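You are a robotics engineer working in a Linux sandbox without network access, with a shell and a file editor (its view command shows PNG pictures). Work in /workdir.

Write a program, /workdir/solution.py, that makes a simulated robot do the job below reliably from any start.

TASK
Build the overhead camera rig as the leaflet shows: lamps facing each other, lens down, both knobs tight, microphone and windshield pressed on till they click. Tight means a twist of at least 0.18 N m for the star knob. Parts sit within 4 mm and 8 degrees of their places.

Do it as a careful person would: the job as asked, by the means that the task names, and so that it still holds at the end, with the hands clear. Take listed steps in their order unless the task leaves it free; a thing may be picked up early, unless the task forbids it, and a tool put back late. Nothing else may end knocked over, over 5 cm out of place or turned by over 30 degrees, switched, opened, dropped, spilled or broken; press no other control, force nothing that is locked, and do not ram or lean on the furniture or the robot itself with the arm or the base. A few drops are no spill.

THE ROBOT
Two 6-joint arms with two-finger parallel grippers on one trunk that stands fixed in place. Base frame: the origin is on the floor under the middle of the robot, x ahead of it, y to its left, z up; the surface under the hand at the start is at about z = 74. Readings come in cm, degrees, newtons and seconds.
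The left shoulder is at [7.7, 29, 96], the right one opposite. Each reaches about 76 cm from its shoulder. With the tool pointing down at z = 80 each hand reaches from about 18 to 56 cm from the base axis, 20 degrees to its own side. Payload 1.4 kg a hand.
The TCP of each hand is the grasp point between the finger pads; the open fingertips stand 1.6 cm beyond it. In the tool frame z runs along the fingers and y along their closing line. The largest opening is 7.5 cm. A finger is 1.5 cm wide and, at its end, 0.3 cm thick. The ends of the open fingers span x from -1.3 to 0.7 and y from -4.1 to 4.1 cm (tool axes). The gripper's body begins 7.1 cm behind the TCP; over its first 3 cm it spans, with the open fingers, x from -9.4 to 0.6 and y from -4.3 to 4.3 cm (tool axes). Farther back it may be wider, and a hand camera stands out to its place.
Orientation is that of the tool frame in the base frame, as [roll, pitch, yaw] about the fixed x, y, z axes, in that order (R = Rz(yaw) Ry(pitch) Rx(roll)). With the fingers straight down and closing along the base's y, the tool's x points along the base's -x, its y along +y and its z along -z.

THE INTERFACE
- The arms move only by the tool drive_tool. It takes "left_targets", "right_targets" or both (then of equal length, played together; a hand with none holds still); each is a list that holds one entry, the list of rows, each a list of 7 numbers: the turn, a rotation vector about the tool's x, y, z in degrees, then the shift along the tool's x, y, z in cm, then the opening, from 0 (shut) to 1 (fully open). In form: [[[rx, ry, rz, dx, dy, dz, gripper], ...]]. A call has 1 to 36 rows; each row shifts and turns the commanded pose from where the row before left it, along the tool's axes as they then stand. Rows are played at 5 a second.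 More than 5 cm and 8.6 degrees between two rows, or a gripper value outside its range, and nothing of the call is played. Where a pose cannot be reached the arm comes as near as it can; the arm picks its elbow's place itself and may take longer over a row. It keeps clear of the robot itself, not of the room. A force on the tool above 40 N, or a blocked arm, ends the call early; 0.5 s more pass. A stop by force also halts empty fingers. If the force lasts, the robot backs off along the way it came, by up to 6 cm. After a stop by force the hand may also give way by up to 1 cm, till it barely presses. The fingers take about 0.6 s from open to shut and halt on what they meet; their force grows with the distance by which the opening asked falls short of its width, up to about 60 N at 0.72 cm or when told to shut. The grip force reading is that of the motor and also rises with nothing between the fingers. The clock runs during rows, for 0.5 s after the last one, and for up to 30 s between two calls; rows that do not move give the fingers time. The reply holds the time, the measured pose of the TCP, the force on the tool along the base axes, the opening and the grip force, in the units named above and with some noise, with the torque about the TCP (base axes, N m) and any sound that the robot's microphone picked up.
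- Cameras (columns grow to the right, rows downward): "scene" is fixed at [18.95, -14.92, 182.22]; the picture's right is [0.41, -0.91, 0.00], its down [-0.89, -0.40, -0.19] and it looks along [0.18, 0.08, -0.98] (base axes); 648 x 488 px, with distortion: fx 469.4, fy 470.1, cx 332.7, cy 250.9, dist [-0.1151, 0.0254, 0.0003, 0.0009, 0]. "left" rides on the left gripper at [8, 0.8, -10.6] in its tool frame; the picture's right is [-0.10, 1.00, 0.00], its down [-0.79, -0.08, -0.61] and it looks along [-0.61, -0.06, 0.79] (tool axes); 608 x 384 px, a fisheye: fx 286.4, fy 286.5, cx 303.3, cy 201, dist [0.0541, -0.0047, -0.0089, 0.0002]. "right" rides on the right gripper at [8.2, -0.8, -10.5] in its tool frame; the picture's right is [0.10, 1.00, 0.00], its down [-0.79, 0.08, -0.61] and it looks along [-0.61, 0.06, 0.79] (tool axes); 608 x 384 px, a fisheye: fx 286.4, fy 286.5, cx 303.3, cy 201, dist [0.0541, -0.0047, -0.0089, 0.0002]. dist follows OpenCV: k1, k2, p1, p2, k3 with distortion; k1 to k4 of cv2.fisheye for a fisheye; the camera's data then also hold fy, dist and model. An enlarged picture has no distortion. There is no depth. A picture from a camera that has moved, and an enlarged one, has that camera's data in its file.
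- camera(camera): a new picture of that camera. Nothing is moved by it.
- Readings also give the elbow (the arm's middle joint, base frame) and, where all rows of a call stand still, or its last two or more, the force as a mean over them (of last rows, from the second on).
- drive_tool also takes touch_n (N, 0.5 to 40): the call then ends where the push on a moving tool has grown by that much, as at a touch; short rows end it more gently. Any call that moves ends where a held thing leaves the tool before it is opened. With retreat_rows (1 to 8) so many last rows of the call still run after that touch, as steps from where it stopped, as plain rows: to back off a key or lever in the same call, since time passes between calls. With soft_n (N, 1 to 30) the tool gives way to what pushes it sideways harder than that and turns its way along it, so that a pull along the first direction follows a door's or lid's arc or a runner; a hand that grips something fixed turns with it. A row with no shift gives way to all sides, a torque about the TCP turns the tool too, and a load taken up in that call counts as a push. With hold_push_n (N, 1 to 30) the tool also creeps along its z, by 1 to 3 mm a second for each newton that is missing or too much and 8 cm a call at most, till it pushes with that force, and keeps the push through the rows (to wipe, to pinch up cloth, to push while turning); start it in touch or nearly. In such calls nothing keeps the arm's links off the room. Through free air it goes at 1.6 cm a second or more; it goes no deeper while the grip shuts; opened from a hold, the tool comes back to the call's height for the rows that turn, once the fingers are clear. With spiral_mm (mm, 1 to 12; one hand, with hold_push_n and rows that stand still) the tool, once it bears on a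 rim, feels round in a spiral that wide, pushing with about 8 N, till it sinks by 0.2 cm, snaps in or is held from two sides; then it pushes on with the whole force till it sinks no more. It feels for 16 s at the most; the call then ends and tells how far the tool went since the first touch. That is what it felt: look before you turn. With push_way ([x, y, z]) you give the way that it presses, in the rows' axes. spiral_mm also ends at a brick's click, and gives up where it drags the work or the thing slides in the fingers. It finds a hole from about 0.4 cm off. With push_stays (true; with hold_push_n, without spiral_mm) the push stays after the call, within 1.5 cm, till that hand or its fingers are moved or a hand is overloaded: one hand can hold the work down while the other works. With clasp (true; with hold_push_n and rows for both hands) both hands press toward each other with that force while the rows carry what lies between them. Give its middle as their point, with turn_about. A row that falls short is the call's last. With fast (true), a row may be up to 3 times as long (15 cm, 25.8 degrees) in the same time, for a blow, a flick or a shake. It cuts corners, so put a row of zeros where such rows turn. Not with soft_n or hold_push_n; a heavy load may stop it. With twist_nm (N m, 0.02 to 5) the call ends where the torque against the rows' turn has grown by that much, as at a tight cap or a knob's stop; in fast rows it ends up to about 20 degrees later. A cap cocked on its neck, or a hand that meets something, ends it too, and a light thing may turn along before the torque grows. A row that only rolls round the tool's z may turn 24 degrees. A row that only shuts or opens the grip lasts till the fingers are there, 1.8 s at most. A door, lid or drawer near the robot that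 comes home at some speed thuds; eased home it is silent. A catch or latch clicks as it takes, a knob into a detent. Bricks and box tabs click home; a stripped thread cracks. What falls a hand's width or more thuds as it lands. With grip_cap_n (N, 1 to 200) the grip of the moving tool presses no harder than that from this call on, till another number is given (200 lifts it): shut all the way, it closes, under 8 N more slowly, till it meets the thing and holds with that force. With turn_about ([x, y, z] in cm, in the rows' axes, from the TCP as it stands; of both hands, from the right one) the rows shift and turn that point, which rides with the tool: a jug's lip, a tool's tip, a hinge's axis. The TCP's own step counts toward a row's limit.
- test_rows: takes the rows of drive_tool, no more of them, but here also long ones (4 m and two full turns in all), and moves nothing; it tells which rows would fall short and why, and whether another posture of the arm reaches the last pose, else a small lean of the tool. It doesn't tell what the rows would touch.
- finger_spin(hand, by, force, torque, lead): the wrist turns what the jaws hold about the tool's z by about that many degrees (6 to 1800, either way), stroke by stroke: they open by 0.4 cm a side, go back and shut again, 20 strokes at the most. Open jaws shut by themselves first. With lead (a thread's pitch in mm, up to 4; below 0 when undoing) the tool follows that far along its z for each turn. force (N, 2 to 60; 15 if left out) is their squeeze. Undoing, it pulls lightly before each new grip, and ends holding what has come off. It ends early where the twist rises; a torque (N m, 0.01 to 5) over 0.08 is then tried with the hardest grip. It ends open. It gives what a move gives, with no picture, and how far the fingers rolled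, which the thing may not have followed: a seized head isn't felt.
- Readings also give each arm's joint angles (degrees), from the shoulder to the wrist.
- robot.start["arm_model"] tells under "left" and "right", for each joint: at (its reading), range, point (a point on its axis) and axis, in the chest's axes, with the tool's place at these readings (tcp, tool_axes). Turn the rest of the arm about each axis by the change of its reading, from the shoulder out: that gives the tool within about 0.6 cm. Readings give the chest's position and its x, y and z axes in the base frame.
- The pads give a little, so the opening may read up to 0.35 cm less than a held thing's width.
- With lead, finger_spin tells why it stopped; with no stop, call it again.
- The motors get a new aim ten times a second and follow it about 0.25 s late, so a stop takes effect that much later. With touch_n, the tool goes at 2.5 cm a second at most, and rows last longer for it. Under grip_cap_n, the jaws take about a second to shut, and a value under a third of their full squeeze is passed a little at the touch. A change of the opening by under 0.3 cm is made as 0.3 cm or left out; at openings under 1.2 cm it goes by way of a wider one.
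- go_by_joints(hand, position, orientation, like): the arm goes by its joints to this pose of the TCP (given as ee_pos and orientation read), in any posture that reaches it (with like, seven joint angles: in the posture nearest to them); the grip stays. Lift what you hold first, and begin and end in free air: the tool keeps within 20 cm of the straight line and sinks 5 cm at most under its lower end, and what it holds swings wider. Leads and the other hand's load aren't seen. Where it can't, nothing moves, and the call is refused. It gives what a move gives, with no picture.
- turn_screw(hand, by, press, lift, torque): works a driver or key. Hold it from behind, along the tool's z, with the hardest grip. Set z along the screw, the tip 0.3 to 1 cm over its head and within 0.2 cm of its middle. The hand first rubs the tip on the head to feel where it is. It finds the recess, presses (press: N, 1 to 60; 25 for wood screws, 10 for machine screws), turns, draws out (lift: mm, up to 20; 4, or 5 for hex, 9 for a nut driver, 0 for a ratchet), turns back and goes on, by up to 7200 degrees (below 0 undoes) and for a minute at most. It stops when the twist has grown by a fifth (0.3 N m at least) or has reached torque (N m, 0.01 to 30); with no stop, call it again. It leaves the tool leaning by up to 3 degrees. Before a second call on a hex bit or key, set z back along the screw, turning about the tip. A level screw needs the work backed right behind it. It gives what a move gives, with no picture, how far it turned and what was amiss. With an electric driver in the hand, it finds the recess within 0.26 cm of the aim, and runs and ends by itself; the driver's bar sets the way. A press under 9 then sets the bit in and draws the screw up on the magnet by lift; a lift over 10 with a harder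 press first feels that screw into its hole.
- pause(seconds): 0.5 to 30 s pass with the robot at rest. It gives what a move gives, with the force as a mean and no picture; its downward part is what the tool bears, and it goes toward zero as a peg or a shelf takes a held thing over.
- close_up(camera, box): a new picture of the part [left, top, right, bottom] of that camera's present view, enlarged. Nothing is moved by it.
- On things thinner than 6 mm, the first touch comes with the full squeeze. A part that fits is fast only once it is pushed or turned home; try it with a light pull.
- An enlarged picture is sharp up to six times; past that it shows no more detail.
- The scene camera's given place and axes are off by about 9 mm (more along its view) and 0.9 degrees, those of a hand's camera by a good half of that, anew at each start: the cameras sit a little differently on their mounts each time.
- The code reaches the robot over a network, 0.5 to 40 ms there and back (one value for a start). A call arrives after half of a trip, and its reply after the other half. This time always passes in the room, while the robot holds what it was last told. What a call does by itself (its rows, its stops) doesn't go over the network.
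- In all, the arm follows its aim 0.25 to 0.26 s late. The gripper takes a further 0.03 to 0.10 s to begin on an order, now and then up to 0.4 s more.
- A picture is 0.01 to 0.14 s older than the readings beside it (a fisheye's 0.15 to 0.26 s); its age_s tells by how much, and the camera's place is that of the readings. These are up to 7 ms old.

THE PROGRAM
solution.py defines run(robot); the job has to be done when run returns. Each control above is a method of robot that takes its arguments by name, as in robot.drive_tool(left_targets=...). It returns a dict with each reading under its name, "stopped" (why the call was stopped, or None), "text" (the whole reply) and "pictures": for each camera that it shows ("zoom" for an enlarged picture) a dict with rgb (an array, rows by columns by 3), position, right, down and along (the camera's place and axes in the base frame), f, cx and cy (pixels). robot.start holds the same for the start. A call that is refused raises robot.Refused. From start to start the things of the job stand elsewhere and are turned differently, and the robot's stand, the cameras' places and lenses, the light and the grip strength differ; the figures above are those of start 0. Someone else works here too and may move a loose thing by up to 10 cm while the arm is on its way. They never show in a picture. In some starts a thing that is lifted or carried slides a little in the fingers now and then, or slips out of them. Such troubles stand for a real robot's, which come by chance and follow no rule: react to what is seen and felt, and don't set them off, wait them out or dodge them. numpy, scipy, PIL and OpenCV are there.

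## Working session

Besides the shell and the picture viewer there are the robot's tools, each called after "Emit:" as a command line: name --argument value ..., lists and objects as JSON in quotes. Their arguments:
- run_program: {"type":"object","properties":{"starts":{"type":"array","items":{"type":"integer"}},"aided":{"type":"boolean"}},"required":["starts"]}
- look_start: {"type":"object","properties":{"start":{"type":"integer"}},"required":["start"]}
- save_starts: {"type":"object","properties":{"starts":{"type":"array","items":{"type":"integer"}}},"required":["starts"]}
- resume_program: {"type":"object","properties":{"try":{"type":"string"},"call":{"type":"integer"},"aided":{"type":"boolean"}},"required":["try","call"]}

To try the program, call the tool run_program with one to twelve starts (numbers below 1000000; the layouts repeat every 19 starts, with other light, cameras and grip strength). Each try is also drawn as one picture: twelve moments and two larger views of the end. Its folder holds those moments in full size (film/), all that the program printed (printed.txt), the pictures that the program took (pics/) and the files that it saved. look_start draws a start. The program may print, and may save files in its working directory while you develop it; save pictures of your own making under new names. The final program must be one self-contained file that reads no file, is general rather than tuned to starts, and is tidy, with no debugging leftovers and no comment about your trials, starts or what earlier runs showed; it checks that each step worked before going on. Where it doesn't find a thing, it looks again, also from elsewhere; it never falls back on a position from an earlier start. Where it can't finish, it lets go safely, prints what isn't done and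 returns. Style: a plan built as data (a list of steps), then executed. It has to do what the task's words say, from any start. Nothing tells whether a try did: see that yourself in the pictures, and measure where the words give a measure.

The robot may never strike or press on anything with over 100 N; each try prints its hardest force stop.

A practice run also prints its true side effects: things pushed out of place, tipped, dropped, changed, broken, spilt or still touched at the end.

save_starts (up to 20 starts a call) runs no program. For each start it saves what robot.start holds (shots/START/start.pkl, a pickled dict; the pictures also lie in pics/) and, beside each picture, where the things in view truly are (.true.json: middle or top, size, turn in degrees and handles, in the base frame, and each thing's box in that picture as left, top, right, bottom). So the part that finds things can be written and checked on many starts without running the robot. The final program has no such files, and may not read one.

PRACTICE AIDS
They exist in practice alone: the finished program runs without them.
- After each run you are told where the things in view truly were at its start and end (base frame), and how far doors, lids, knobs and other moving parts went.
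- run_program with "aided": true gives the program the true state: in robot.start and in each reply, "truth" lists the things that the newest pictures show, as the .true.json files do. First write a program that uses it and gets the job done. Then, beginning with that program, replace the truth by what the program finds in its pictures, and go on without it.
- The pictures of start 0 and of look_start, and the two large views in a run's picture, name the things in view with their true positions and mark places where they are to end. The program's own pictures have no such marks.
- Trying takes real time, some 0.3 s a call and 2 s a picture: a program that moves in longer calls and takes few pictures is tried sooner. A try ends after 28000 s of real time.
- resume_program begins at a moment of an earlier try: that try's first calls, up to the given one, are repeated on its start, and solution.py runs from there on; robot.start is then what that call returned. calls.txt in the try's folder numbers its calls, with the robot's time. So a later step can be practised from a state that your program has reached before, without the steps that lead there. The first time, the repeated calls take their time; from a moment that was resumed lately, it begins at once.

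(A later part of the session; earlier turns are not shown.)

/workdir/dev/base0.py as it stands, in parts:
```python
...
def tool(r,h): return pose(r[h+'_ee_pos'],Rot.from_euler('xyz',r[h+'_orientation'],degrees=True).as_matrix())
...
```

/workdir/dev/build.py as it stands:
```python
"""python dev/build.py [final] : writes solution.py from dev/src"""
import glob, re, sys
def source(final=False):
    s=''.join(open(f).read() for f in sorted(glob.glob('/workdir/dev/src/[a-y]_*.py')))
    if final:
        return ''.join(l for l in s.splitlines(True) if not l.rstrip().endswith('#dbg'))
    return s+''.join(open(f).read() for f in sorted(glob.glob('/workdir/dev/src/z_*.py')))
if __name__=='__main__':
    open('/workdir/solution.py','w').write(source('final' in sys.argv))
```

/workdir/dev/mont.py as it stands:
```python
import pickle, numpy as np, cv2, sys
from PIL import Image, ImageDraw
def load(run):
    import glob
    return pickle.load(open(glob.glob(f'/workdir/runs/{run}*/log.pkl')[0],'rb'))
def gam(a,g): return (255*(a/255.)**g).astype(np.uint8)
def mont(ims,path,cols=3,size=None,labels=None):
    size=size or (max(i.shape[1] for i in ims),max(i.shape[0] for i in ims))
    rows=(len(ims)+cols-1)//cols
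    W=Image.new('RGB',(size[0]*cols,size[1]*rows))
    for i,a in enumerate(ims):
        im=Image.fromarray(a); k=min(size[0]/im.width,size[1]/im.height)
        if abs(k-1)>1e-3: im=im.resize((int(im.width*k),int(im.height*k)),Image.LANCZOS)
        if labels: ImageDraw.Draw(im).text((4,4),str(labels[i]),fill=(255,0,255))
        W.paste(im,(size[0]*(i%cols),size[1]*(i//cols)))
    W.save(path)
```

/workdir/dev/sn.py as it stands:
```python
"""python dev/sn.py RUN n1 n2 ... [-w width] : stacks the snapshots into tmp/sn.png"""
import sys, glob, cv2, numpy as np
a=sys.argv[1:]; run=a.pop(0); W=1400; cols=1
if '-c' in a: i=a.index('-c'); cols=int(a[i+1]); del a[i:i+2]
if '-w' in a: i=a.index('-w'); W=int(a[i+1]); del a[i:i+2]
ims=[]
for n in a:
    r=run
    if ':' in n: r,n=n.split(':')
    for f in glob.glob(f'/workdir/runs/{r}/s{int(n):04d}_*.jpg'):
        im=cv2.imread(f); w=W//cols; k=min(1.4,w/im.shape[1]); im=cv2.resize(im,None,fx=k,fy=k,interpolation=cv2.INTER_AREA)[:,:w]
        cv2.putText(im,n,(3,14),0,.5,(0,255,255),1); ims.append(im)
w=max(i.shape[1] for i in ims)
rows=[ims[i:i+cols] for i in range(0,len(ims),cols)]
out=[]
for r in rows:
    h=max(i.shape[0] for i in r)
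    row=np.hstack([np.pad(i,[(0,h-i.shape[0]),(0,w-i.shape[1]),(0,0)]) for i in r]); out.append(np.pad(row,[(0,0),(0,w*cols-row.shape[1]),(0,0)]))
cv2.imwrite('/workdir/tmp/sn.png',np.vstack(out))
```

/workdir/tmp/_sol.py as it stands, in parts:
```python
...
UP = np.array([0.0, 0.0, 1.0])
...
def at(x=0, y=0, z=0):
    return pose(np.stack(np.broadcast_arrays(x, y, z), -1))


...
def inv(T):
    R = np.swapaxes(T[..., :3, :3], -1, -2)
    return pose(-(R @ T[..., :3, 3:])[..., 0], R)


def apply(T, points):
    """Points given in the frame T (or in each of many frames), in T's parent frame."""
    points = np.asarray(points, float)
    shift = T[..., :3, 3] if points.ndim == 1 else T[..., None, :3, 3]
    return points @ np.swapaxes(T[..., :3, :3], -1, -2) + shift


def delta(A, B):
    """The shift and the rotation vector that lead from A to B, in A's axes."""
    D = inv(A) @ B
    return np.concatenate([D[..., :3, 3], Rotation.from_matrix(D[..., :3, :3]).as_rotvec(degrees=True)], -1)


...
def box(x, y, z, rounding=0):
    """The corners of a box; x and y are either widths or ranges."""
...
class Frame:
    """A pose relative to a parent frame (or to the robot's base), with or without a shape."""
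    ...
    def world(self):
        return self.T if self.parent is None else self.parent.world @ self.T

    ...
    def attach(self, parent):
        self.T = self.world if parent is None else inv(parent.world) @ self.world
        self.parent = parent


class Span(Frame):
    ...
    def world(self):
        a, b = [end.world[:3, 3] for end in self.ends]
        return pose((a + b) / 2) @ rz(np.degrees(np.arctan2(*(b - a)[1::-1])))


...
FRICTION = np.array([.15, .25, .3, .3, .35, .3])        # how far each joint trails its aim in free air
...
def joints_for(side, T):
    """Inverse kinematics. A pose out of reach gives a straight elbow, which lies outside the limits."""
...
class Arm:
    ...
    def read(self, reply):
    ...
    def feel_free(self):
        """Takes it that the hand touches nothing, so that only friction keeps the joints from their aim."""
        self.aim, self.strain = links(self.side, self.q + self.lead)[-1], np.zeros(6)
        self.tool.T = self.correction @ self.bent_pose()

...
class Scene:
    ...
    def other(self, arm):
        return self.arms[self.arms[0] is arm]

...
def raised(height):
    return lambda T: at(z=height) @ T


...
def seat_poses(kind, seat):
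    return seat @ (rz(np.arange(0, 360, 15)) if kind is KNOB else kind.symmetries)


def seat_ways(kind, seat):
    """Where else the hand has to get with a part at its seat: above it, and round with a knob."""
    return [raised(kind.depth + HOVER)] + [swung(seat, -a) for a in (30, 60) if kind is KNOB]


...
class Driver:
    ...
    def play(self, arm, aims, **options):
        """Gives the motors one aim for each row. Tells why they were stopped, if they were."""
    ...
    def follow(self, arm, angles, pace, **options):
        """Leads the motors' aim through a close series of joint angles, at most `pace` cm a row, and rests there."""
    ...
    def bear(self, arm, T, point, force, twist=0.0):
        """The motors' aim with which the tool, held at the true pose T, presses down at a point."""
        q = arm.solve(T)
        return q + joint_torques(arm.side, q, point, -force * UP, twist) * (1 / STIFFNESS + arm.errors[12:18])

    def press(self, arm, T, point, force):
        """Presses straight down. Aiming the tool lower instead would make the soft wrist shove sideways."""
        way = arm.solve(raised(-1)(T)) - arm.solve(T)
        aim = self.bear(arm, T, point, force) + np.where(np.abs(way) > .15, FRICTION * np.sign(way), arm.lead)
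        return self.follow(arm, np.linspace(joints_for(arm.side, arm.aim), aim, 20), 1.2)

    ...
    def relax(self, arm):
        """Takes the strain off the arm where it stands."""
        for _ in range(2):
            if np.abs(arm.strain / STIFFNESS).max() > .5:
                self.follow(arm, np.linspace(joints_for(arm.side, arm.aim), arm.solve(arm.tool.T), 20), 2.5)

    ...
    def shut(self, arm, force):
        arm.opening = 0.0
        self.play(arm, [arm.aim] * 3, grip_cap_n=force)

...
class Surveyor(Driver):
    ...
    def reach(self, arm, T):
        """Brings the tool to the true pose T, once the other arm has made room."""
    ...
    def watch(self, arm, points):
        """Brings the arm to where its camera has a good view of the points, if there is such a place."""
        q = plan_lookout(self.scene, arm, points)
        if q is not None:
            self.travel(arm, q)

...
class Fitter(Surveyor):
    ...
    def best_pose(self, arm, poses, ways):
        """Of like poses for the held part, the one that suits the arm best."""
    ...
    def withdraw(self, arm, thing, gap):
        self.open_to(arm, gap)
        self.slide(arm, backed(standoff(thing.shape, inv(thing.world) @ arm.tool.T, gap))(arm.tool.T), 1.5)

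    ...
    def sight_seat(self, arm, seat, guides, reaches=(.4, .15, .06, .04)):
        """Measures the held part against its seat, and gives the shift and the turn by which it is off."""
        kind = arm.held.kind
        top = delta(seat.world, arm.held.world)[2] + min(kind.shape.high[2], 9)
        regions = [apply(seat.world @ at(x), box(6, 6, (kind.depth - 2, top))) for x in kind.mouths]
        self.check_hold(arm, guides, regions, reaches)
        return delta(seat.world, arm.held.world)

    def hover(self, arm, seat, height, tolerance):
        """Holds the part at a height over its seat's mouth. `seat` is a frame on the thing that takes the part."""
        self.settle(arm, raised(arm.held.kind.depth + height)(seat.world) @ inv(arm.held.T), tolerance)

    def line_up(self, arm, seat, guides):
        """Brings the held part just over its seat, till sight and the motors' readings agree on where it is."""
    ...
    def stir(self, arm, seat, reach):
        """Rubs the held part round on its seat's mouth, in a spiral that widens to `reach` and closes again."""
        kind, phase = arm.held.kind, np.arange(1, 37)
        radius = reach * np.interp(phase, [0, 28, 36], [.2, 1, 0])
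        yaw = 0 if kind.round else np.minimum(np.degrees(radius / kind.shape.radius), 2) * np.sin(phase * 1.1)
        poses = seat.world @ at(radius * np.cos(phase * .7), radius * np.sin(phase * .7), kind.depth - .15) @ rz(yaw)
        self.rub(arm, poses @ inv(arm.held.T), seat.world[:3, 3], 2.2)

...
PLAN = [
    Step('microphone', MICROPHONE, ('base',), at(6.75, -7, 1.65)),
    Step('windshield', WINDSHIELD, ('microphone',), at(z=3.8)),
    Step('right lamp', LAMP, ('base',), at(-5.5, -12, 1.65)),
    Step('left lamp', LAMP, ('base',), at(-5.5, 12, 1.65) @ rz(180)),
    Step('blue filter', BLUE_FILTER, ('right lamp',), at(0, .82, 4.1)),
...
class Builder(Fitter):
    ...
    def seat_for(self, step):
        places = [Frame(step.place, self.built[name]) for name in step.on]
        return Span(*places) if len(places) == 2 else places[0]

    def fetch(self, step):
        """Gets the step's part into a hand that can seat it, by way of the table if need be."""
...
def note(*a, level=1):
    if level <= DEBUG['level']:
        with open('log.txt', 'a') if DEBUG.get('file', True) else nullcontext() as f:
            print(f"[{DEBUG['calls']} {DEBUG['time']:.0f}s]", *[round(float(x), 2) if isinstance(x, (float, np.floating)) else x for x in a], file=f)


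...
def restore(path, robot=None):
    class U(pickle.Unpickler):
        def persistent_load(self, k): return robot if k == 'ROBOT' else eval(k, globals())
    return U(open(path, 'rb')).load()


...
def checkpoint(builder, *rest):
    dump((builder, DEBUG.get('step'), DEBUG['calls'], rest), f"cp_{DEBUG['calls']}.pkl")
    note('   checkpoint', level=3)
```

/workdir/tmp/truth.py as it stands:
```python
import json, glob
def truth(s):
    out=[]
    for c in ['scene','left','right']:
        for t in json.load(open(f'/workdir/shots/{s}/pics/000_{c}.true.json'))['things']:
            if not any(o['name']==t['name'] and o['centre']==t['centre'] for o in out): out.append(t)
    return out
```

```bash
cd /workdir && W=230 dev/lg 021_start43 | head -70; tail -5 runs/021_start43/printed.txt; tail -3 runs/021_start43/calls.txt | cut -c1-300
```

```text
[656 580s] stroke 0 None [ -0.08  -0.14   0.6   -0.41  -0.33 -89.11] [-1.  -0.6  4.5] [-0.09  0.01  0.06] 3.1 [0.   0.91 0.54 0.   0.   0.1 ]
[663 586s]    measure star knob [0.67 0.76 0.85 0.86] moved [-0.14  0.04  0.    0.07  0.64  2.14] left [ 0.06 -0.06 -0.04 -0.08 -0.12  0.04] right [-0.07  0.04  0.07 -0.07  0.04  0.01]
[663 586s] True [ -0.03   0.09   0.53   0.57   0.64 -87.96]
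[664 588s]    regrip [-0.15  0.25  0.46 -0.19  0.38 30.43] 3.14
[665 593s] stroke 1 None [ -0.06   0.16   0.49  -0.08   0.29 -89.54] [-0.8 -0.7  1.5] [-0.06  0.    0.08] 3.14 [0.   0.67 0.84 0.   0.   0.03]
[669 601s]    regrip [-0.03  0.09  0.43 -0.17 -0.02 30.01] 3.14
[670 606s] stroke 2 None [ -0.04   0.11   0.41   0.07   0.13 -89.64] [1.5 0.6 4.6] [-0.11 -0.01  0.03] 3.14 [0.   0.85 0.41 0.03 0.   0.  ]
[674 614s]    regrip [-0.01  0.06  0.27  0.04 -0.05 30.07] 3.14
[675 619s] stroke 3 None [ -0.12   0.06   0.27  -0.16   0.21 -89.47] [-2.6 -1.8  1.3] [-0.03 -0.04  0.03] 3.14 [0.   0.91 0.4  0.02 0.   0.04]
[679 628s]    regrip [ 0.03  0.07  0.2   0.02  0.04 29.91] 3.14
[680 632s] stroke 4 None [ -0.14   0.13   0.17  -0.08   0.13 -89.47] [1.1 0.9 4.2] [-0.09  0.03  0.07] 3.14 [0.   0.73 0.6  0.01 0.   0.03]
[687 638s]    measure star knob [0.67 0.77 0.85 0.86] moved [-0.   -0.02 -0.14 -0.22 -0.1   2.41] left [ 0.    0.01  0.02  0.   -0.04 -0.  ] right [ 0.04 -0.02 -0.01  0.01  0.04  0.13]
[687 638s] True [ -0.02   0.11   0.39   0.37  -1.36 154.44]
[688 641s]    regrip [-0.09  0.04  0.23 -0.19  0.21 30.45] 3.14
[689 646s] stroke 5 None [ -0.07   0.07   0.28   0.15   0.45 -89.52] [1.5 0.6 4.3] [-0.07  0.02  0.08] 3.14 [0.   1.38 0.   0.09 0.   0.03]
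[693 654s]    regrip [-0.04  0.16  0.25  0.09 -0.01 30.06] 3.13
[694 659s] stroke 6 None [ -0.08  -0.02   0.24  -0.08   0.21 -89.22] [-1.5 -1.3  2.6] [-0.09  0.    0.05] 3.13 [0.   1.24 0.   0.07 0.   0.1 ]
[698 667s]    regrip [-0.07  0.11  0.29  0.01 -0.13 30.23] 3.13
[699 673s] stroke 7 None [ -0.01   0.09   0.33  -0.3    0.15 -89.59] [5.9 3.6 5.8] [-0.14  0.07  0.03] 3.13 [0.   0.49 1.19 0.   0.   0.04]
[703 680s]    regrip [ 0.08  0.02  0.22  0.01 -0.13 30.03] 3.13
[704 686s] stroke 8 None [ -0.13   0.13   0.27  -0.08   0.06 -89.66] [5.3 4.2 6.4] [-0.16  0.07  0.09] 3.13 [0.   0.61 0.99 0.   0.   0.  ]
[711 692s]    measure star knob [0.71 0.77 0.84 0.87] moved [-0.03  0.01 -0.15 -0.12 -0.04  1.58] left [ 0.05  0.01 -0.02  0.05 -0.08  0.1 ] right [ 0.01  0.06  0.06  0.19 -0.07 -0.  ]
[711 692s] True [-0.05  0.1   0.24  0.89 -0.35 36.02]
[712 694s]    regrip [-0.06  0.15  0.07 -0.09 -0.16 29.69] 3.12
[713 701s] stroke 9 None [ -0.1    0.15   0.12   0.04   0.04 -89.72] [6.1 3.1 5.5] [-0.12  0.09  0.08] 3.12 [-0.    0.62  0.98  0.    0.    0.  ]
[717 709s]    regrip [-0.02  0.14  0.02 -0.03  0.05 30.05] 3.12
[718 714s] stroke 10 None [ -0.08   0.11   0.02   0.42   0.09 -89.62] [-2.5 -1.8  1. ] [-0.08  0.03 -0.04] 3.12 [-0.04  1.23  0.    0.09 -0.02  0.  ]
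[722 721s]    regrip [-0.21  0.07  0.03 -0.03  0.05 30.15] 3.13
[723 726s] stroke 11 None [ -0.11   0.11   0.05   0.1    0.26 -89.65] [1.1 1.1 3.2] [-0.09 -0.05 -0.04] 3.13 [0.   0.99 0.31 0.04 0.   0.  ]
[727 734s]    regrip [-0.12  0.02 -0.01 -0.01 -0.04 30.12] 3.12
[728 739s] stroke 12 None [ -0.18   0.12  -0.06  -0.06   0.1  -89.73] [-6.3 -5.   0.1] [-0.03 -0.11  0.04] 3.12 [-0.11  0.65  0.65  0.    0.    0.  ]
[734 745s]    measure star knob [0.7  0.79 0.84 0.91] moved [ 0.01  0.01 -0.14 -0.14  0.17  2.7 ] left [-0.    0.    0.01  0.07  0.02 -0.03] right [-0.   -0.03 -0.   -0.15 -0.09 -0.07]
[734 745s] True [ -0.04   0.1    0.1    0.83   0.85 -81.27]
[735 748s]    regrip [-0.02  0.06  0.03  0.29  0.23 29.98] 3.11
[736 753s] stroke 13 None [ -0.22   0.14   0.02  -0.24   0.36 -89.5 ] [-2.  -1.   2.5] [-0.07 -0.03 -0.01] 3.11 [-0.02  0.66  0.76  0.    0.    0.  ]
[740 761s]    regrip [ 0.02  0.09 -0.04  0.08 -0.13 29.89] 3.11
[741 766s] stroke 14 None [ -0.18   0.15  -0.11  -0.09   0.05 -89.54] [-4.2 -3.9  1.3] [-0.06 -0.01  0.09] 3.11 [-0.13  0.52  0.79  0.    0.    0.  ]
[745 774s]    regrip [-0.1   0.05  0.05 -0.05 -0.06 30.02] 3.11
[746 780s] stroke 15 None [ -0.16   0.17   0.01  -0.09   0.2  -89.7 ] [-0.8 -0.6  2.4] [-0.06 -0.09  0.09] 3.11 [-0.01  0.51  0.9   0.    0.    0.  ]
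[750 788s]    regrip [ 0.    0.12 -0.06 -0.04 -0.07 30.12] 3.1
[751 794s] stroke 16 None [  0.03   0.1   -0.07  -0.08   0.06 -89.84] [-6.1 -4.   0.2] [-0.02 -0.05  0.01] 3.1 [0.   0.49 1.   0.   0.   0.  ]
[758 800s]    measure star knob [0.6  0.8  0.82 0.9 ] moved [ 0.01  0.01 -0.11 -0.86  0.06 -1.08] left [-0.02  0.04  0.04  0.04  0.03 -0.01] right [-0.02  0.02 -0.05  0.07  0.07 -0.02]
[758 800s] True [ -0.05   0.09  -0.01   0.13  -2.64 157.62]
[759 803s]    regrip [-0.09  0.05  0.05 -0.17 -0.08 30.43] 3.1
[760 809s] stroke 17 None [ -0.09   0.16  -0.    -0.2    0.2  -89.22] [-1.4 -0.7  2.3] [-0.13 -0.04  0.06] 3.1 [0.   0.53 0.85 0.01 0.   0.08]
[764 817s]    regrip [-0.25  0.13 -0.08 -0.01  0.07 30.06] 3.08
[765 822s]    >> stopped in row 13 (right hand): the torque grew by the amount asked; the commanded pose is now the measured one
[765 822s] stroke 18 stopped in row 13 (right hand): the torque grew by the amount asked; the commanded pose is now the measured one [ -0.38  -0.01  -0.11  -0.15  -0.52 -40.13] [6.1 5.4 3.4] [-0.11  0.08  0.09] 2.75 [0. 0. 0. 0. 0
763 815.4 s drive_tool
764 817.3 s drive_tool
765 821.8 s drive_tool
```

```bash
cd /workdir && export OMP_NUM_THREADS=1 && ls runs/021_start43 | head -40; grep -h "shut.*for 2.8" runs/0*/log.txt; cat > tmp/a.py <<'E'
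exec(open('/workdir/dev/lib.py').read())
import pickle
b, first, calls, rest = restore('/workdir/runs/020_start43/cp_655.pkl', None)
arm, seat, guides = rest
print(np.round(inv(arm.held.T),2))
E
python tmp/a.py; tail -c 1500 runs/021_start43/log.txt
```

```text
calls.txt
cp_765.pkl
film
film.png
log.txt
pics
printed.txt
s0663_star_knob.jpg
s0687_star_knob.jpg
s0711_star_knob.jpg
s0734_star_knob.jpg
s0758_star_knob.jpg
solution.py
[61 65s]    shut 2.69 for 2.8
[68 73s]    shut 2.69 for 2.8
[611 534s]    shut 3.1 for 2.8
[[ 0.   -1.   -0.04 -0.01]
 [-0.94 -0.02  0.33 -0.4 ]
 [-0.33  0.03 -0.94  2.28]
 [ 0.    0.    0.    1.  ]]
  0.08 -0.13 29.89] 3.11
[741 766s] stroke 14 None [ -0.18   0.15  -0.11  -0.09   0.05 -89.54] [-4.2 -3.9  1.3] [-0.06 -0.01  0.09] 3.11 [-0.13  0.52  0.79  0.    0.    0.  ]
[745 774s]    regrip [-0.1   0.05  0.05 -0.05 -0.06 30.02] 3.11
[746 780s] stroke 15 None [ -0.16   0.17   0.01  -0.09   0.2  -89.7 ] [-0.8 -0.6  2.4] [-0.06 -0.09  0.09] 3.11 [-0.01  0.51  0.9   0.    0.    0.  ]
[750 788s]    regrip [ 0.    0.12 -0.06 -0.04 -0.07 30.12] 3.1
[751 794s] stroke 16 None [  0.03   0.1   -0.07  -0.08   0.06 -89.84] [-6.1 -4.   0.2] [-0.02 -0.05  0.01] 3.1 [0.   0.49 1.   0.   0.   0.  ]
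[758 800s]    measure star knob [0.6  0.8  0.82 0.9 ] moved [ 0.01  0.01 -0.11 -0.86  0.06 -1.08] left [-0.02  0.04  0.04  0.04  0.03 -0.01] right [-0.02  0.02 -0.05  0.07  0.07 -0.02]
[758 800s] True [ -0.05   0.09  -0.01   0.13  -2.64 157.62]
[759 803s]    regrip [-0.09  0.05  0.05 -0.17 -0.08 30.43] 3.1
[760 809s] stroke 17 None [ -0.09   0.16  -0.    -0.2    0.2  -89.22] [-1.4 -0.7  2.3] [-0.13 -0.04  0.06] 3.1 [0.   0.53 0.85 0.01 0.   0.08]
[764 817s]    regrip [-0.25  0.13 -0.08 -0.01  0.07 30.06] 3.08
[765 822s]    >> stopped in row 13 (right hand): the torque grew by the amount asked; the commanded pose is now the measured one
[765 822s] stroke 18 stopped in row 13 (right hand): the torque grew by the amount asked; the commanded pose is now the measured one [ -0.38  -0.01  -0.11  -0.15  -0.52 -40.13] [6.1 5.4 3.4] [-0.11  0.08  0.09] 2.75 [0. 0. 0. 0. 0. 0.]
[765 822s]    checkpoint
```

View /workdir/runs/021_start43/film.png

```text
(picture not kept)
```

```bash
cd /workdir && python dev/sn.py 021_start43 663 734 -c 1 -w 1000; ls runs/021_start43/pics | tail -8; grep -l "shut 2.69" runs/0*/log.txt; cat dev/src/z_debug.py | head -90
```

```text
810_left.json
810_left.png
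811_zoom.json
811_zoom.png
812_right.json
812_right.png
813_zoom.json
813_zoom.png
runs/010_start26/log.txt
runs/014_start26/log.txt


def draw(view, things, others=(), g=.7, k=1):
    im = (255 * (view.rgb / 255.) ** g).astype(np.uint8)
    im = cv2.resize(im, None, fx=k, fy=k, interpolation=cv2.INTER_CUBIC)
    for thing in things:
        e = view.edges(thing, [*things, *others], 4 / k)
        if not e: continue
        e.match(.05)
        for p, o, w in zip(e.pixels, e.misses(), e.weight):
            cv2.circle(im, tuple(((p + .5) * k * 16 - 8).astype(int)), 14, (0, 60, 255) if abs(o) < 2.2 * e.noise and w > .2 else (255, 0, 0), -1, cv2.LINE_AA, 4)
    return im


import pickle, os, time, io
np.set_printoptions(precision=2, suppress=True, linewidth=190)
DEBUG = dict(level=3, n=0, calls=0, time=0)


def note(*a, level=1):
    if level <= DEBUG['level']:
        with open('log.txt', 'a') if DEBUG.get('file', True) else nullcontext() as f:
            print(f"[{DEBUG['calls']} {DEBUG['time']:.0f}s]", *[round(float(x), 2) if isinstance(x, (float, np.floating)) else x for x in a], file=f)


def _globals():
    G = globals(); ids = {}
    for k, v in G.items():
        if isinstance(v, (type, Kind)) and getattr(v, '__module__', None) == __name__: ids[id(v)] = k
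        if isinstance(v, Kind): ids[id(v.shape)] = k + '.shape'
        if getattr(v, '__globals__', None) is G: ids[id(v)] = k
    for i, step in enumerate(PLAN): ids[id(step)] = f'PLAN[{i}]'
    return ids


def dump(obj, path):
    ids = _globals()
    class P(pickle.Pickler):
        def persistent_id(self, o):
            return 'ROBOT' if isinstance(o, Counter) else ids.get(id(o))
    with open(path, 'wb') as f: P(f).dump(obj)


def restore(path, robot=None):
    class U(pickle.Unpickler):
        def persistent_load(self, k): return robot if k == 'ROBOT' else eval(k, globals())
    return U(open(path, 'rb')).load()


def _view_state(self):
    d = dict(self.__dict__); d['rgb'] = d['rgb'].astype(np.uint8); del d['features']
    if 'classes' in d: d['classes'] = np.packbits(d['classes'] > 0, axis=-1)
    return d
def _view_set(self, d):
    self.__dict__.update(d); self.rgb = self.rgb.astype(np.float32); self.features = cv2.GaussianBlur(self.rgb, (0, 0), .8) @ MIX.T
    if 'classes' in d: self.classes = np.unpackbits(self.classes, axis=-1)[..., :len(CLASSES) + 1] * np.uint8(255)
View.__getstate__, View.__setstate__ = _view_state, _view_set


def keep(name, obj):
    dump(obj, f"{name}_{DEBUG['calls']}.pkl")


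def snap(tag, views, things, others=()):
    ims = [draw(v, things, others) for v in views]
    ims = [cv2.resize(im, None, fx=384 / im.shape[0], fy=384 / im.shape[0], interpolation=cv2.INTER_AREA) for im in ims]
    h = max(i.shape[0] for i in ims)
    cv2.imwrite(f"s{DEBUG['calls']:04d}_{tag.replace(' ', '_')}.jpg", np.hstack([np.pad(i, [(0, h - i.shape[0]), (0, 0), (0, 0)]) for i in ims])[..., ::-1])


class Counter:
    """Counts the calls made to the robot."""
    def __init__(self, robot): self.robot, self.start, self.Refused = robot, robot.start, robot.Refused
    def __getattr__(self, name):
        def call(**kw):
            r = getattr(self.robot, name)(**kw)
            DEBUG['calls'] += 1; DEBUG['time'] = r.get('time_s', DEBUG['time'])
            if 'truth' in r: DEBUG['truth'] = r['truth']
            extra = [l for l in r['text'].split('\n') if not l.startswith(('left_', 'right_', 'chest', 'time_s', 'truth', 'left joints allow', 'right joints allow', 'stops so far'))] if name not in ('camera', 'close_up') else []
            if extra: note('   >>', ' | '.join(extra)[:400])
            return r
        return call


def checkpoint(builder, *rest):
    dump((builder, DEBUG.get('step'), DEBUG['calls'], rest), f"cp_{DEBUG['calls']}.pkl")
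    note('   checkpoint', level=3)
```

View /workdir/tmp/sn.png

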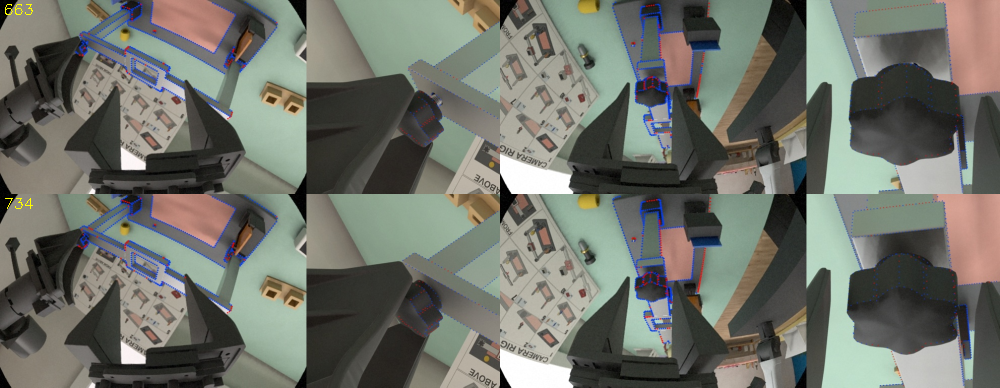

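```bash
cd /workdir && ls runs/021_start43/film | tail -8; python - <<'E'
import cv2, numpy as np
a=cv2.imread('runs/021_start43/pics/813_zoom.png'); f=cv2.imread('runs/021_start43/film.png')
b=f[720:880,860:1060]
g=lambda im:(255*(im/255.)**.5).astype(np.uint8)
a=cv2.resize(a,(500,500)); b=cv2.resize(b,(625,500),interpolation=cv2.INTER_CUBIC)
cv2.imwrite('tmp/a.png',np.hstack([g(a),g(b)]))
E
grep -i -A12 knob shots/43/*scene*.true.json 2>/dev/null | head -30; ls shots | head -30
```

```text
04_634s.png
05_667s.png
06_667s.png
07_703s.png
08_741s.png
09_781s.png
10_781s.png
11_822s.png
0
1
10
11
12
13
14
15
16
17
18
2
3
4
5
6
7
8
9
```

View /workdir/tmp/a.png

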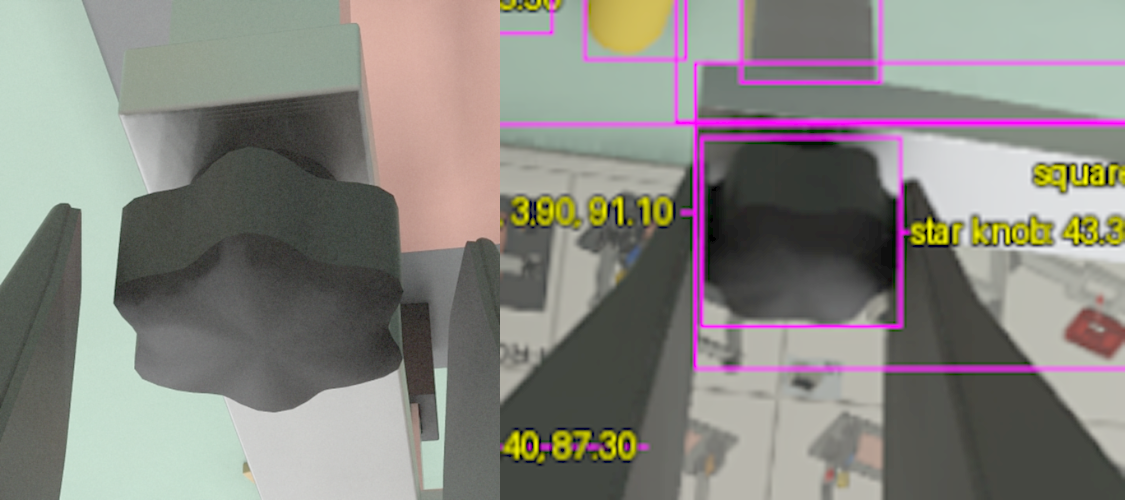

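```bash
cd /workdir && cat dev/src/c_arm.py
```

```text
# -------------------------------------------------------------------------------------- arms

JOINT_LOW = np.array([-148, -88, 22, -88, 15, -118])
JOINT_HIGH = np.array([173, 118, 145, 88, 165, 118])
STIFFNESS = np.radians([80, 80, 80, 10, 10, 10])        # N m per degree by which a joint is held off its aim
FRICTION = np.array([.15, .25, .3, .3, .35, .3])        # how far each joint trails its aim in free air
FULL_GAP = 7.5


def links(side, q):
    """The frames of the six links and of the tool, for one set of joint angles or for many."""
    q = np.moveaxis(q, -1, 0)
    frames = [at(6, 30 * side, 96) @ rz(-side * q[0])]
    for joint in (at(2) @ ry(q[1]), at(z=26.4) @ ry(q[2] - 90), at(24.5, 0, 6) @ ry(q[3]),
                  at(7.4) @ rz(side * (q[4] - 90)), rx(-side * q[5]), at(16.63, 0, -4.4) @ ry(90)):
        frames.append(frames[-1] @ joint)
    return frames


def joints_for(side, T):
    """Inverse kinematics. A pose out of reach gives a straight elbow, which lies outside the limits."""
    wrist = apply(T, [-4.4, 0, -16.63]) - [6, 30 * side, 96]
    bearing = np.degrees(np.arctan2(wrist[..., 1], wrist[..., 0]))
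    R = rz(-bearing) @ T @ ry(-90)
    pitch = (np.arctan2(-R[..., 2, 0], R[..., 0, 0]) + np.pi / 2) % (2 * np.pi) - np.pi / 2
    yaw, roll = np.arcsin(np.clip(R[..., 1, 0], -1, 1)), np.arctan2(-R[..., 1, 2], R[..., 1, 1])
    out = length(wrist[..., :2]) - 2 - 7.4 * np.cos(pitch)
    up = wrist[..., 2] + 7.4 * np.sin(pitch)
    upper, fore = 26.4, np.hypot(24.5, 6)
    bend = np.arccos(np.clip((out ** 2 + up ** 2 - upper ** 2 - fore ** 2) / (2 * upper * fore), -1, 1))
    shoulder = np.arctan2(out, up) - np.arctan2(fore * np.sin(bend), upper + fore * np.cos(bend))
    elbow = bend + np.arctan2(6, 24.5)
    return np.degrees(np.stack([-side * np.radians(bearing), shoulder, elbow, pitch - shoulder - elbow + np.pi / 2,
                                np.pi / 2 + side * yaw, -side * roll], -1))


def slack(q):
    """The distance to the nearest joint limit."""
    return np.minimum(q - JOINT_LOW, JOINT_HIGH - q).min(-1)


def joint_axes(side):
    """For each link: about which of its axes it turns, and which way."""
    return [(2, -side), (1, 1), (1, 1), (1, 1), (2, side), (0, -side)]


def joint_torques(side, q, point, force, twist):
    """The torques that exert a force at a point, and a twist about the vertical."""
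    return np.array([sign * (np.cross(point - T[:3, 3], force) / 100 + twist * UP) @ T[:3, axis]
                     for T, (axis, sign) in zip(links(side, q), joint_axes(side))])


def gravity_torques(side, q):
    frames = links(side, q)
    masses = [(1.47, (0, 0, 13)), (.98, (12, 0, 5.4)), (.47, (5, 0, 5)), (.4, (2, 0, 0)), (.75, (8.5, 0, -.3))]
    total, moment, weight = np.zeros(np.shape(q)), 0, 0
    for j in range(5, 0, -1):
        mass, centre = masses[j - 1]
        moment, weight = moment + mass * apply(frames[j], centre), weight + mass
        axis, sign = joint_axes(side)[j]
        lever = moment - weight * frames[j][..., :3, 3]
        total[..., j] = sign * (np.cross(lever, -.0981 * UP) * frames[j][..., :3, axis]).sum(-1)
    return total


def finger_shape(gap):
    sections = [box((-.57, .64), (0, .29), (1.58, 1.58)), box((-2.96, .85), (.01, .63), (-1.36, -1.36)),
                box((-7.3, .95), (.24, 2.52), (-6.2, -6.2))]
    return Shape(black=twice([np.vstack(sections[:2]), np.vstack(sections[1:])], y=max(gap, .02) / 2))


def palm_shape(gap):
    """The rest of the hand, roughly: it only serves to tell what is hidden."""
    return Shape(black=twice([box((-9.4, 1.1), (.05, 2.7), (-7, -4.6))], y=max(gap, .02) / 2)
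                 + [box((-9.4, 1.1), 9, (-8.6, -6.2)), lathe((3, -19), (3, -8), sides=8) - [4.4, 0, 0]])


def finger_balls(gap):
    """Balls (x, y, z, radius) that fill the fingers. For many gaps, a set of balls for each."""
    rows = [(1.45, .15, -.6, 3), (.7, .2, -1.2, 3), (0, .25, -1.7, 4), (-.8, .3, -2.3, 4), (-1.7, .35, -3, 4),
            (-2.8, .6, -3.9, 4), (-4.2, .9, -5.3, 4), (-5.9, 1.25, -8.3, 5)]
    balls = np.array([(x, side * (r - .03 * min(z, 0)), z, r) for z, r, heel, count in rows
                      for x in np.linspace(heel, min(.45, .95 - r), count) for side in (1, -1)])
    return balls + np.multiply.outer(gap, np.sign(balls) * [0, .5, 0, 0])


PALM_BALLS = [(x, y, -8.2, 1.9) for x in (-8.2, -5.7, -3.1, -.6) for y in (-3.1, 0, 3.1)] + [
    (-4.4, 0, z, 4) for z in (-11, -14, -17)] + [(x, 0, -12.2, 1.3) for x in (.5, 3, 5.5)]
LINK_BALLS = {2: [(x, 0, 6, 4.8) for x in (6, 12, 18, 24.5)], 3: [(7.4, 0, 6.5, 5), (3.5, 0, 3, 4.5)]}


class Arm:
    """One arm: where its tool truly is for given motor readings, learnt from what its camera sees."""

    # Uncertainty of the arm's footing (6), joint zeros (6), sag per N m (6) and camera mount (6).
    PRIOR = np.array([1.5, 1.5, 1.5, 1.5, 1.5, 1.5] + [2.5] * 6 + [.01, .1, .1, .25, .6, .3] + [.6] * 3 + [1] * 3)
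    USUAL = np.array([0] * 12 + [0, .07, .07, .2, .5, 0] + [0] * 6, float)
    # How far a single pose strays from the learnt model.
    STRAY = np.array([.08] * 3 + [.15] * 3)

    def __init__(self, name, start):
        self.name, self.side = name, 1 if name == 'left' else -1
        self.lens = Lens(start['pictures'][name])
        self.errors, self.doubt = self.USUAL.copy(), np.diag(self.PRIOR ** 2)
        self.sightings, self.mount_sighting = [], None
        self.correction = np.eye(4)
        self.tool = Frame(np.eye(4))
        self.fingers, self.palm = Frame(np.eye(4), self.tool), Frame(np.eye(4), self.tool)
        self.held, self.opening, self.gap = None, 1.0, None
        self.aim, self.lead = None, np.zeros(6)     # the motors' aim as a pose, and how far friction keeps it ahead
        self.located = False                        # whether the hand's pose has been seen since it last travelled
        self.read(start)
        self.given_mount = inv(self.reading) @ self.lens.given_pose
        self.camera = Frame(self.given_mount, self.tool)

    def read(self, reply):
        R = Rotation.from_euler('xyz', reply[self.name + '_orientation'], degrees=True).as_matrix()
        self.reading = pose(reply[self.name + '_ee_pos'], R)
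        self.q = joints_for(self.side, self.reading)
        self.force = np.array(reply[self.name + '_force'])  #dbg
        self.torque = np.array(reply[self.name + '_torque'])
        if self.aim is None or reply.get('stopped'):
            self.aim = self.reading
        ahead = joints_for(self.side, self.aim) - self.q
        self.lead = np.clip(ahead, -FRICTION, FRICTION)
        self.strain = STIFFNESS * (ahead - self.lead)
        self.tool.T = self.correction @ self.bent_pose()
        gap = reply[self.name + '_finger_gap']
        if self.gap is None or abs(gap - self.gap) > .02:
            self.gap, self.fingers.shape, self.palm.shape = gap, finger_shape(gap), palm_shape(gap)

    def footing(self, errors):
        foot = at(6, 30 * self.side, 96)
        return foot @ motion(errors[:6]) @ inv(foot)

    def true_links(self, q, errors=None):
        errors = self.errors if errors is None else errors
        bent = q + errors[6:12] + errors[12:18] * gravity_torques(self.side, q)
        return [self.footing(errors) @ frame for frame in links(self.side, bent)]

    def true_pose(self, q, errors=None):
        return self.true_links(q, errors)[-1]

    def bent_pose(self):
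        """The tool's present pose by the model, with the arm bent by what it presses on."""
        return self.true_pose(self.q - self.errors[12:18] * self.strain)

    def feel_free(self):
        """Takes it that the hand touches nothing, so that only friction keeps the joints from their aim."""
        self.aim, self.strain = links(self.side, self.q + self.lead)[-1], np.zeros(6)
        self.tool.T = self.correction @ self.bent_pose()

    def solve(self, T):
        """The motor angles that bring the tool to the true pose T."""
        bent = joints_for(self.side, inv(self.correction @ self.footing(self.errors)) @ T)
        q = bent - self.errors[6:12]
        for _ in range(2):
            q = bent - self.errors[6:12] - self.errors[12:18] * gravity_torques(self.side, q)
        return q

    def slack(self, q):
        return np.minimum(slack(q), slack(q + self.errors[6:12]))

    def balls(self, q, gap, load=None):
        """Balls that fill the hand, its load and the forearm, for each set of joint angles."""
        frames = self.true_links(q)
        lens = apply(self.given_mount, [0, 0, -1.5])
        groups = [(frames[6], finger_balls(gap)), (frames[6], np.array(PALM_BALLS + [(*lens, 2.7)]))]
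        groups += [(frames[j], np.array(balls)) for j, balls in LINK_BALLS.items()]
        if load is not None:
            balls = load.shape.outline()
            groups.append((frames[6] @ load.T, balls))
        placed = []
        for frame, balls in groups:
            centres = apply(self.correction @ frame, balls[..., :3])
            placed.append(np.concatenate([centres, np.broadcast_to(balls[..., 3:], centres.shape[:-1] + (1,))], -1))
        return np.concatenate(placed, -2)

    def bulk(self):
        """A few large balls that enclose the arm as it stands."""
        frames = self.true_links(self.q)
        parts = {1: [(0, 0, z, 6) for z in (9, 18, 26.4)], **LINK_BALLS,
                 6: [(-1, 0, -1, 5.2), (-4.4, 0, -7, 8), (-4.4, 0, -15, 5), (7, 0, -11.5, 4.5)]}
        return np.array([(*apply(frames[j], ball[:3]), ball[3]) for j, balls in parts.items() for ball in balls])

    def screen(self):
        """Balls that fill what of the arm may hide things from the other arm's camera, but for the fingers."""
        fingers = len(finger_balls(self.gap))
        return np.vstack([self.balls(self.q, self.gap)[fingers:], self.bulk()[:3]])

    def camera_pose(self, q, errors):
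        return self.true_pose(q, errors) @ self.given_mount @ motion(errors[18:])

    def camera_jacobian(self, q, onward=np.eye(4)):
        """How a frame that rides on the camera moves with each of the errors."""
        here = self.camera_pose(q, self.errors) @ onward
        moved = [self.camera_pose(q, self.errors + 1e-3 * step) @ onward for step in np.eye(24)]
        return np.stack([delta(here, there) for there in moved], -1) * 1e3

    def uncertainty(self, onward):
        """The covariance of the present pose of a frame that rides on the camera."""
        J = self.camera_jacobian(self.q, onward)
        return 2 * (J @ self.doubt @ J.T + np.diag(self.STRAY ** 2))

    def pixels(self, points):
        return self.lens.project(apply(inv(self.camera.world), points))

    def learn(self):
        """Fits the arm's errors to all sightings: motor angles, the camera's pose there, and its covariance."""
        for _ in range(3):
            H = np.diag(self.PRIOR ** -2.0)
            b = H @ (self.USUAL - self.errors)
            if self.mount_sighting:
                seen, covariance = self.mount_sighting
                weight = np.linalg.inv(covariance)
                H[18:, 18:] += weight
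                b[18:] += weight @ (delta(self.given_mount, seen) - self.errors[18:])
            if self.sightings:
                q, seen, covariance = map(np.array, zip(*self.sightings))
                misses, J = delta(self.camera_pose(q, self.errors), seen), self.camera_jacobian(q)
                weights = np.linalg.inv(covariance + np.diag(self.STRAY ** 2))
                surprise = np.einsum('ni,nij,nj->n', misses, weights, misses)
                weights /= (1 + surprise / max(20, 3 * np.median(surprise)))[:, None, None]
                H += np.einsum('nia,nij,njb->ab', J, weights, J, optimize=True)
                b += np.einsum('nia,nij,nj->a', J, weights, misses, optimize=True)
            self.doubt = np.linalg.inv(H)
            self.errors = self.errors + self.doubt @ b
        self.camera.T = self.given_mount @ motion(self.errors[18:])
        self.correct(self.bent_pose())

    def correct(self, T):
        """Takes T as the tool's present pose, and nearby poses as off by the same amount."""
        self.correction = T @ inv(self.bent_pose())
        self.tool.T = T
```

```bash
cd /workdir && cat dev/src/h_eyes.py
```

```text
# Joint angles, alike for both arms: where an arm waits and watches, and from where it surveys the table.
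PARK = np.array([-5, -10, 94, 76, 84, -35.0])
ASIDE = np.array([-25, 7, 82, 76, 70, -50.0])
SURVEY = np.array([ASIDE, (-24, -24, 114, 77, 88, 10), (-8, -24, 114, 75, 70, 18), (14, -27, 115, 76, 90, 3),
                   (17, -19, 111, 57, 84, -6), (38, 5, 83, 78, 90, 10), (42, 28, 55, 78, 100, 45),
                   (8, 25, 62, 76, 85, -25), PARK])


class Surveyor(Driver):
    """Finds out where things are, and where the arms truly are."""

    def __init__(self, robot):
        super().__init__(robot)
        self.rig = None

    def all_of(self, kind):
        return [thing for thing in self.scene.things if thing.kind is kind]

    def sight_fingers(self, arm):
        """Measures how the camera sits on the hand."""
        tips = apply(arm.tool.T, box((-3, 1), 9, (-2, 1.6)))
        for points, reaches in ((None, (1.6, 1, .6, .3, .1)), (tips, (.2, .1, .05))):
            prior = {arm.camera: spread(arm.camera, (.4, .3, .7), .4, arm.camera.world)}
            result = fit([self.look(arm, points)], [arm.fingers], [], prior, reaches)
        if result.support[arm.fingers] < .5:
            arm.camera.T = arm.given_mount
            return
        arm.mount_sighting = arm.camera.T, result.covariance(arm.camera) + np.diag([.03] * 3 + [.1] * 3) ** 2

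    def sight_rig(self, wide):
        """Where the rig is seen from a wide view and a close one; and the camera's pose on it, with its covariance."""
        T = spot_rig(wide)
        if T is None:
            return None
        rig, close = Thing(BASE, T), self.look(wide.arm, apply(T, BASE.shape.bounds)).freeze()
        result = fit([close], [rig], [], {close.camera: spread(close.camera, 2, 3)}, (.3, .15, .08, .05))
        relative = inv(T) @ close.camera.T
        return (T, relative, result.covariance(close.camera)) if result.support[rig] > .45 else None

    def survey(self):
        """Looks the table over from many sides, calibrates the arms, and finds whatever is not yet known."""
        views, sightings = [], []
        for arm in self.arms:
            self.travel(arm, PARK)
        for arm in self.arms:
            for q in SURVEY:
                self.travel(arm, q)
                if arm.mount_sighting is None:
                    self.sight_fingers(arm)
                view = self.look(arm).freeze()
                view.classes = classify(view, self.arms)
                views.append(view)
                if self.rig is None and (sighting := self.sight_rig(view)):
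                    sightings.append((view, *sighting))
        if self.rig is None:
            self.calibrate(sightings)
        for view in views:
            view.camera.T = view.arm.camera_pose(view.q, view.arm.errors)
        keep('survey', views)  #dbg
        self.take_stock(Evidence(views))

    def calibrate(self, sightings):
        """Places the rig, which stands fixed, and fits the arms to it."""
        if len(sightings) < 4:
            raise Mishap('the base of the rig is not found')
        x, y, yaw = np.median([(*T[:2, 3], np.arctan2(T[1, 0], T[0, 0])) for _, T, _, _ in sightings], 0)
        self.rig = Thing(BASE, at(x, y, TABLE) @ rz(np.degrees(yaw)))
        self.scene.things.append(self.rig)
        for _ in range(3):
            self.rig.T = at(*-np.mean([arm.errors[:2] for arm in self.arms], 0)) @ self.rig.T
            for arm in self.arms:
                arm.sightings = [(view.q, self.rig.T @ relative, covariance)
                                 for view, _, relative, covariance in sightings if view.arm is arm]
                arm.learn()
        for arm in self.arms:  #dbg
            note(arm.name, len(arm.sightings), arm.errors, np.abs([delta(arm.camera_pose(q, arm.errors), T) for q, T, _ in arm.sightings]).max(0))  #dbg
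        note('rig', self.rig.T[:2, 3], np.degrees(self.rig.T[1, 0]))  #dbg

    def take_stock(self, evidence):
        for thing in self.scene.things:
            evidence.take(thing)
        for i, kind in enumerate(INVENTORY):
            if len(self.all_of(kind)) <= INVENTORY[:i].count(kind) and (thing := self.search(evidence, kind)):
                self.scene.things.append(thing)
                evidence.take(thing)
        self.scene.furnish(*evidence.clutter())

    def search(self, evidence, kind):
        """The best match for a kind of thing among all that is not yet accounted for, or None."""
        guesses = [(score, None, poses) for score, poses in evidence.guesses(kind) if score > .35]
        for block in self.all_of(BLOCK_OF.get(kind)):
            filled = [thing.T[0, 3] for thing in self.scene.things if thing.parent is block]
            guesses += [(1, block, [slot]) for slot in SLOTS if all(abs(x - slot[0, 3]) > 1 for x in filled)]
        best, merit = None, 0
        for score, block, poses in guesses:
            thing = Thing(kind, poses[0], block, in_slot if block else on_table)
            views = evidence.best_views(thing.middle)
            result, thing.rivals = best_fit(views, [thing], self.scene.things, {}, (1.2, .7, .4, .2, .1), poses)
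            support = result.support[thing]
            note(f'   {kind.name} {thing.world[:2, 3].round(1)} score {score:.2f} support {support:.2f}', level=3)  #dbg
            if support > .3 and score * support > merit:
                best, merit = thing, score * support
        note(kind.name, best and best.world[:2, 3], round(merit, 2), level=2)  #dbg
        return best

    def bodies(self):
        return self.scene.things + [part for arm in self.arms for part in (arm.fingers, arm.palm)]

    def reach(self, arm, T):
        """Brings the tool to the true pose T, once the other arm has made room."""
        other = self.scene.other(arm)
        arm.correct(arm.bent_pose())
        for rest in (PARK, ASIDE):
            self.travel(other, rest)
            if apart(arm.balls(arm.solve(T), arm.gap, arm.held), other.bulk()) > 6:
                break
        self.travel(arm, arm.solve(T))

    def watch(self, arm, points):
        """Brings the arm to where its camera has a good view of the points, if there is such a place."""
        q = plan_lookout(self.scene, arm, points)
        if q is not None:
            self.travel(arm, q)

    def locate(self, view):
        """Corrects a hand's pose by what a wide view shows of the rig, and refines the arm's calibration."""
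        arm, view = view.arm, copy(view).freeze()
        prior = {view.camera: 6 * arm.uncertainty(np.eye(4))}
        result = fit([view], [self.rig], self.bodies(), prior, (1.4, .8, .4, .2, .1))
        note('   locate', arm.name, result.support[self.rig], delta(arm.tool.T, view.camera.T @ inv(arm.camera.T)), level=2)  #dbg
        if result.support[self.rig] > .55:
            arm.sightings.append((arm.q, view.camera.T, result.covariance(view.camera)))
            arm.learn()
            arm.correct(view.camera.T @ inv(arm.camera.T))
        arm.located = True

    def shown_to(self, arm, regions):
        """Those of the regions that lie in the open before the arm's camera."""
        eye, screen = arm.camera.world[:3, 3], self.scene.other(arm).screen()
        return [points for points in regions if arm.lens.shows(arm.pixels(points.mean(0)), 20)
                and length(points.mean(0) - eye) < 50 and not screened(eye, points, screen).all()]

    def measure(self, things, regions, reaches, poses=None):
        """Fits things, and the hands' poses, to views of some regions. Tells whether the first thing is seen."""
        thing, things, views = things[0], list(dict.fromkeys([*things, self.rig])), []
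        for arm in self.arms:
            if self.shown_to(arm, regions):
                views.append(self.look(arm))
                if not arm.located:
                    self.locate(views[-1])
                views += [self.look(arm, points) for points in self.shown_to(arm, regions)]
        if not views:
            return False
        priors = {view.arm.tool: view.arm.uncertainty(inv(view.arm.camera.T)) for view in views}
        priors.update({other: other.stance(other) for other in things[1:] if other.stance})
        before = {frame: frame.T for frame in (thing, *priors)}
        result, _ = best_fit(views, things, self.bodies(), priors, reaches, poses or [thing.T])
        note('   measure', thing.kind.name, np.array([result.clearest[t] for t in things]), 'moved', delta(before[thing], thing.T), *[f'{a.name} {delta(before[a.tool], a.tool.T)}' for a in self.arms if a.tool in before], level=2)  #dbg
        snap(thing.kind.name, views, things, self.bodies())  #dbg
        if result.clearest[thing] < .5:
            for frame, T in before.items():
                frame.T = T
            return False
        for arm in self.arms:
            arm.correct(arm.tool.T)
        return True

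    def lose(self, thing):
        """Forgets a thing, and all that stands on it, so that it is searched for anew."""
        self.scene.things = [other for other in self.scene.things if not other.rides_on(thing)]
        for arm in self.arms:
            if arm.held is thing:
                arm.held = None

    def confirm(self, thing):
        """Looks closely whether a loose thing is still where it was, and refines its pose."""
        things = [thing] + [thing.parent] * (thing.parent is not None)
        if not self.measure(things, [thing.region], (1, .5, .25, .12, .06), [thing.T, *thing.rivals]):
            self.lose(thing.parent if thing.stance is in_slot else thing)
            raise Mishap(f'the {thing.kind.name} is no longer where it was')
        thing.rivals = []
```

```bash
cd /workdir && cat > dev/trial.py <<'E'
def trial(b, first, arm, seat, guides):
    thing = arm.held
    b.shut(arm, 60)
    T0 = arm.tool.T
    for tau in np.arange(.1, 1.75, .1):
        aim = b.bear(arm, arm.tool.T, seat.world[:3, 3], 1, -tau)
        aim[5] += np.sign(aim[5] - arm.q[5]) * FRICTION[5]
        b.follow(arm, np.linspace(joints_for(arm.side, arm.aim), aim, 20), 1)
        note('tau', tau, delta(T0, arm.tool.T), arm.torque, arm.strain, arm.gap)
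        if abs(delta(T0, arm.tool.T)[5]) > 70: break
    b.relax(arm)
    thing.attach(guides[0]); thing.T = seat.T if False else inv(guides[0].world) @ seat.world; thing.stance = in_place; arm.held = None
    b.withdraw(arm, thing, 4.2)
    b.built['right knob'] = thing
    step = PLAN[11]
    arm, kind = b.fetch(step), step.kind
    thing, place = arm.held, b.seat_for(step)
    guides = [b.built[name] for name in step.on + step.guides]
    chosen = b.best_pose(arm, seat_poses(kind, place.world), seat_ways(kind, place.world))
    seat = Frame(inv(place.world) @ chosen, place)
    b.reach(arm, raised(kind.depth + 2.3)(chosen) @ inv(thing.T))
    mouths = np.vstack([apply(chosen @ at(x), box(2.5, 2.5, (kind.depth, kind.depth + 2.5))) for x in kind.mouths])
    b.watch(b.scene.other(arm), mouths)
    b.sight_seat(arm, seat, guides, (.8, .4, .2, .1, .05))
    b.line_up(arm, seat, guides)
    checkpoint(b, arm, seat, guides)
    where = lambda: delta(seat.world, thing.world)
    for k in range(12):
        if k % 4 == 3: b.line_up(arm, seat, guides)
        b.hover(arm, seat, .35, .1)
        b.press(arm, raised(kind.depth - .15)(seat.world) @ inv(thing.T), seat.world[:3, 3], 1.7)
        note('landed', k, where())
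        if where()[2] > .7:
            if k % 2 == 0:
                b.stir(arm, seat, .3)
                note('  stirred', where())
            else:
                way = (arm.tool.T[:3, :3].T @ -UP).round(3).tolist()
                b.play(arm, [arm.aim] * 5, hold_push_n=6, spiral_mm=4, push_way=way)
                note('  spiral', where(), arm.force)
        if where()[2] < .7:
            note('  seen', b.sight_seat(arm, seat, guides))
            up = [raised(h)(arm.aim) for h in (.5, 1, 1.5, 2, 2, 2)]
        else:
            up = [raised(h)(arm.aim) for h in (.5, 1, 1.5, 1.5, 1.5)]
        b.play(arm, up)
        b.play(arm, [raised(h)(arm.aim) for h in (.5, 1, 1, 1)])
        arm.feel_free()
E
echo /workdir/runs/021_start43/cp_765.pkl > dev/resume.txt; python dev/build.py
```

```text
(no output)
```

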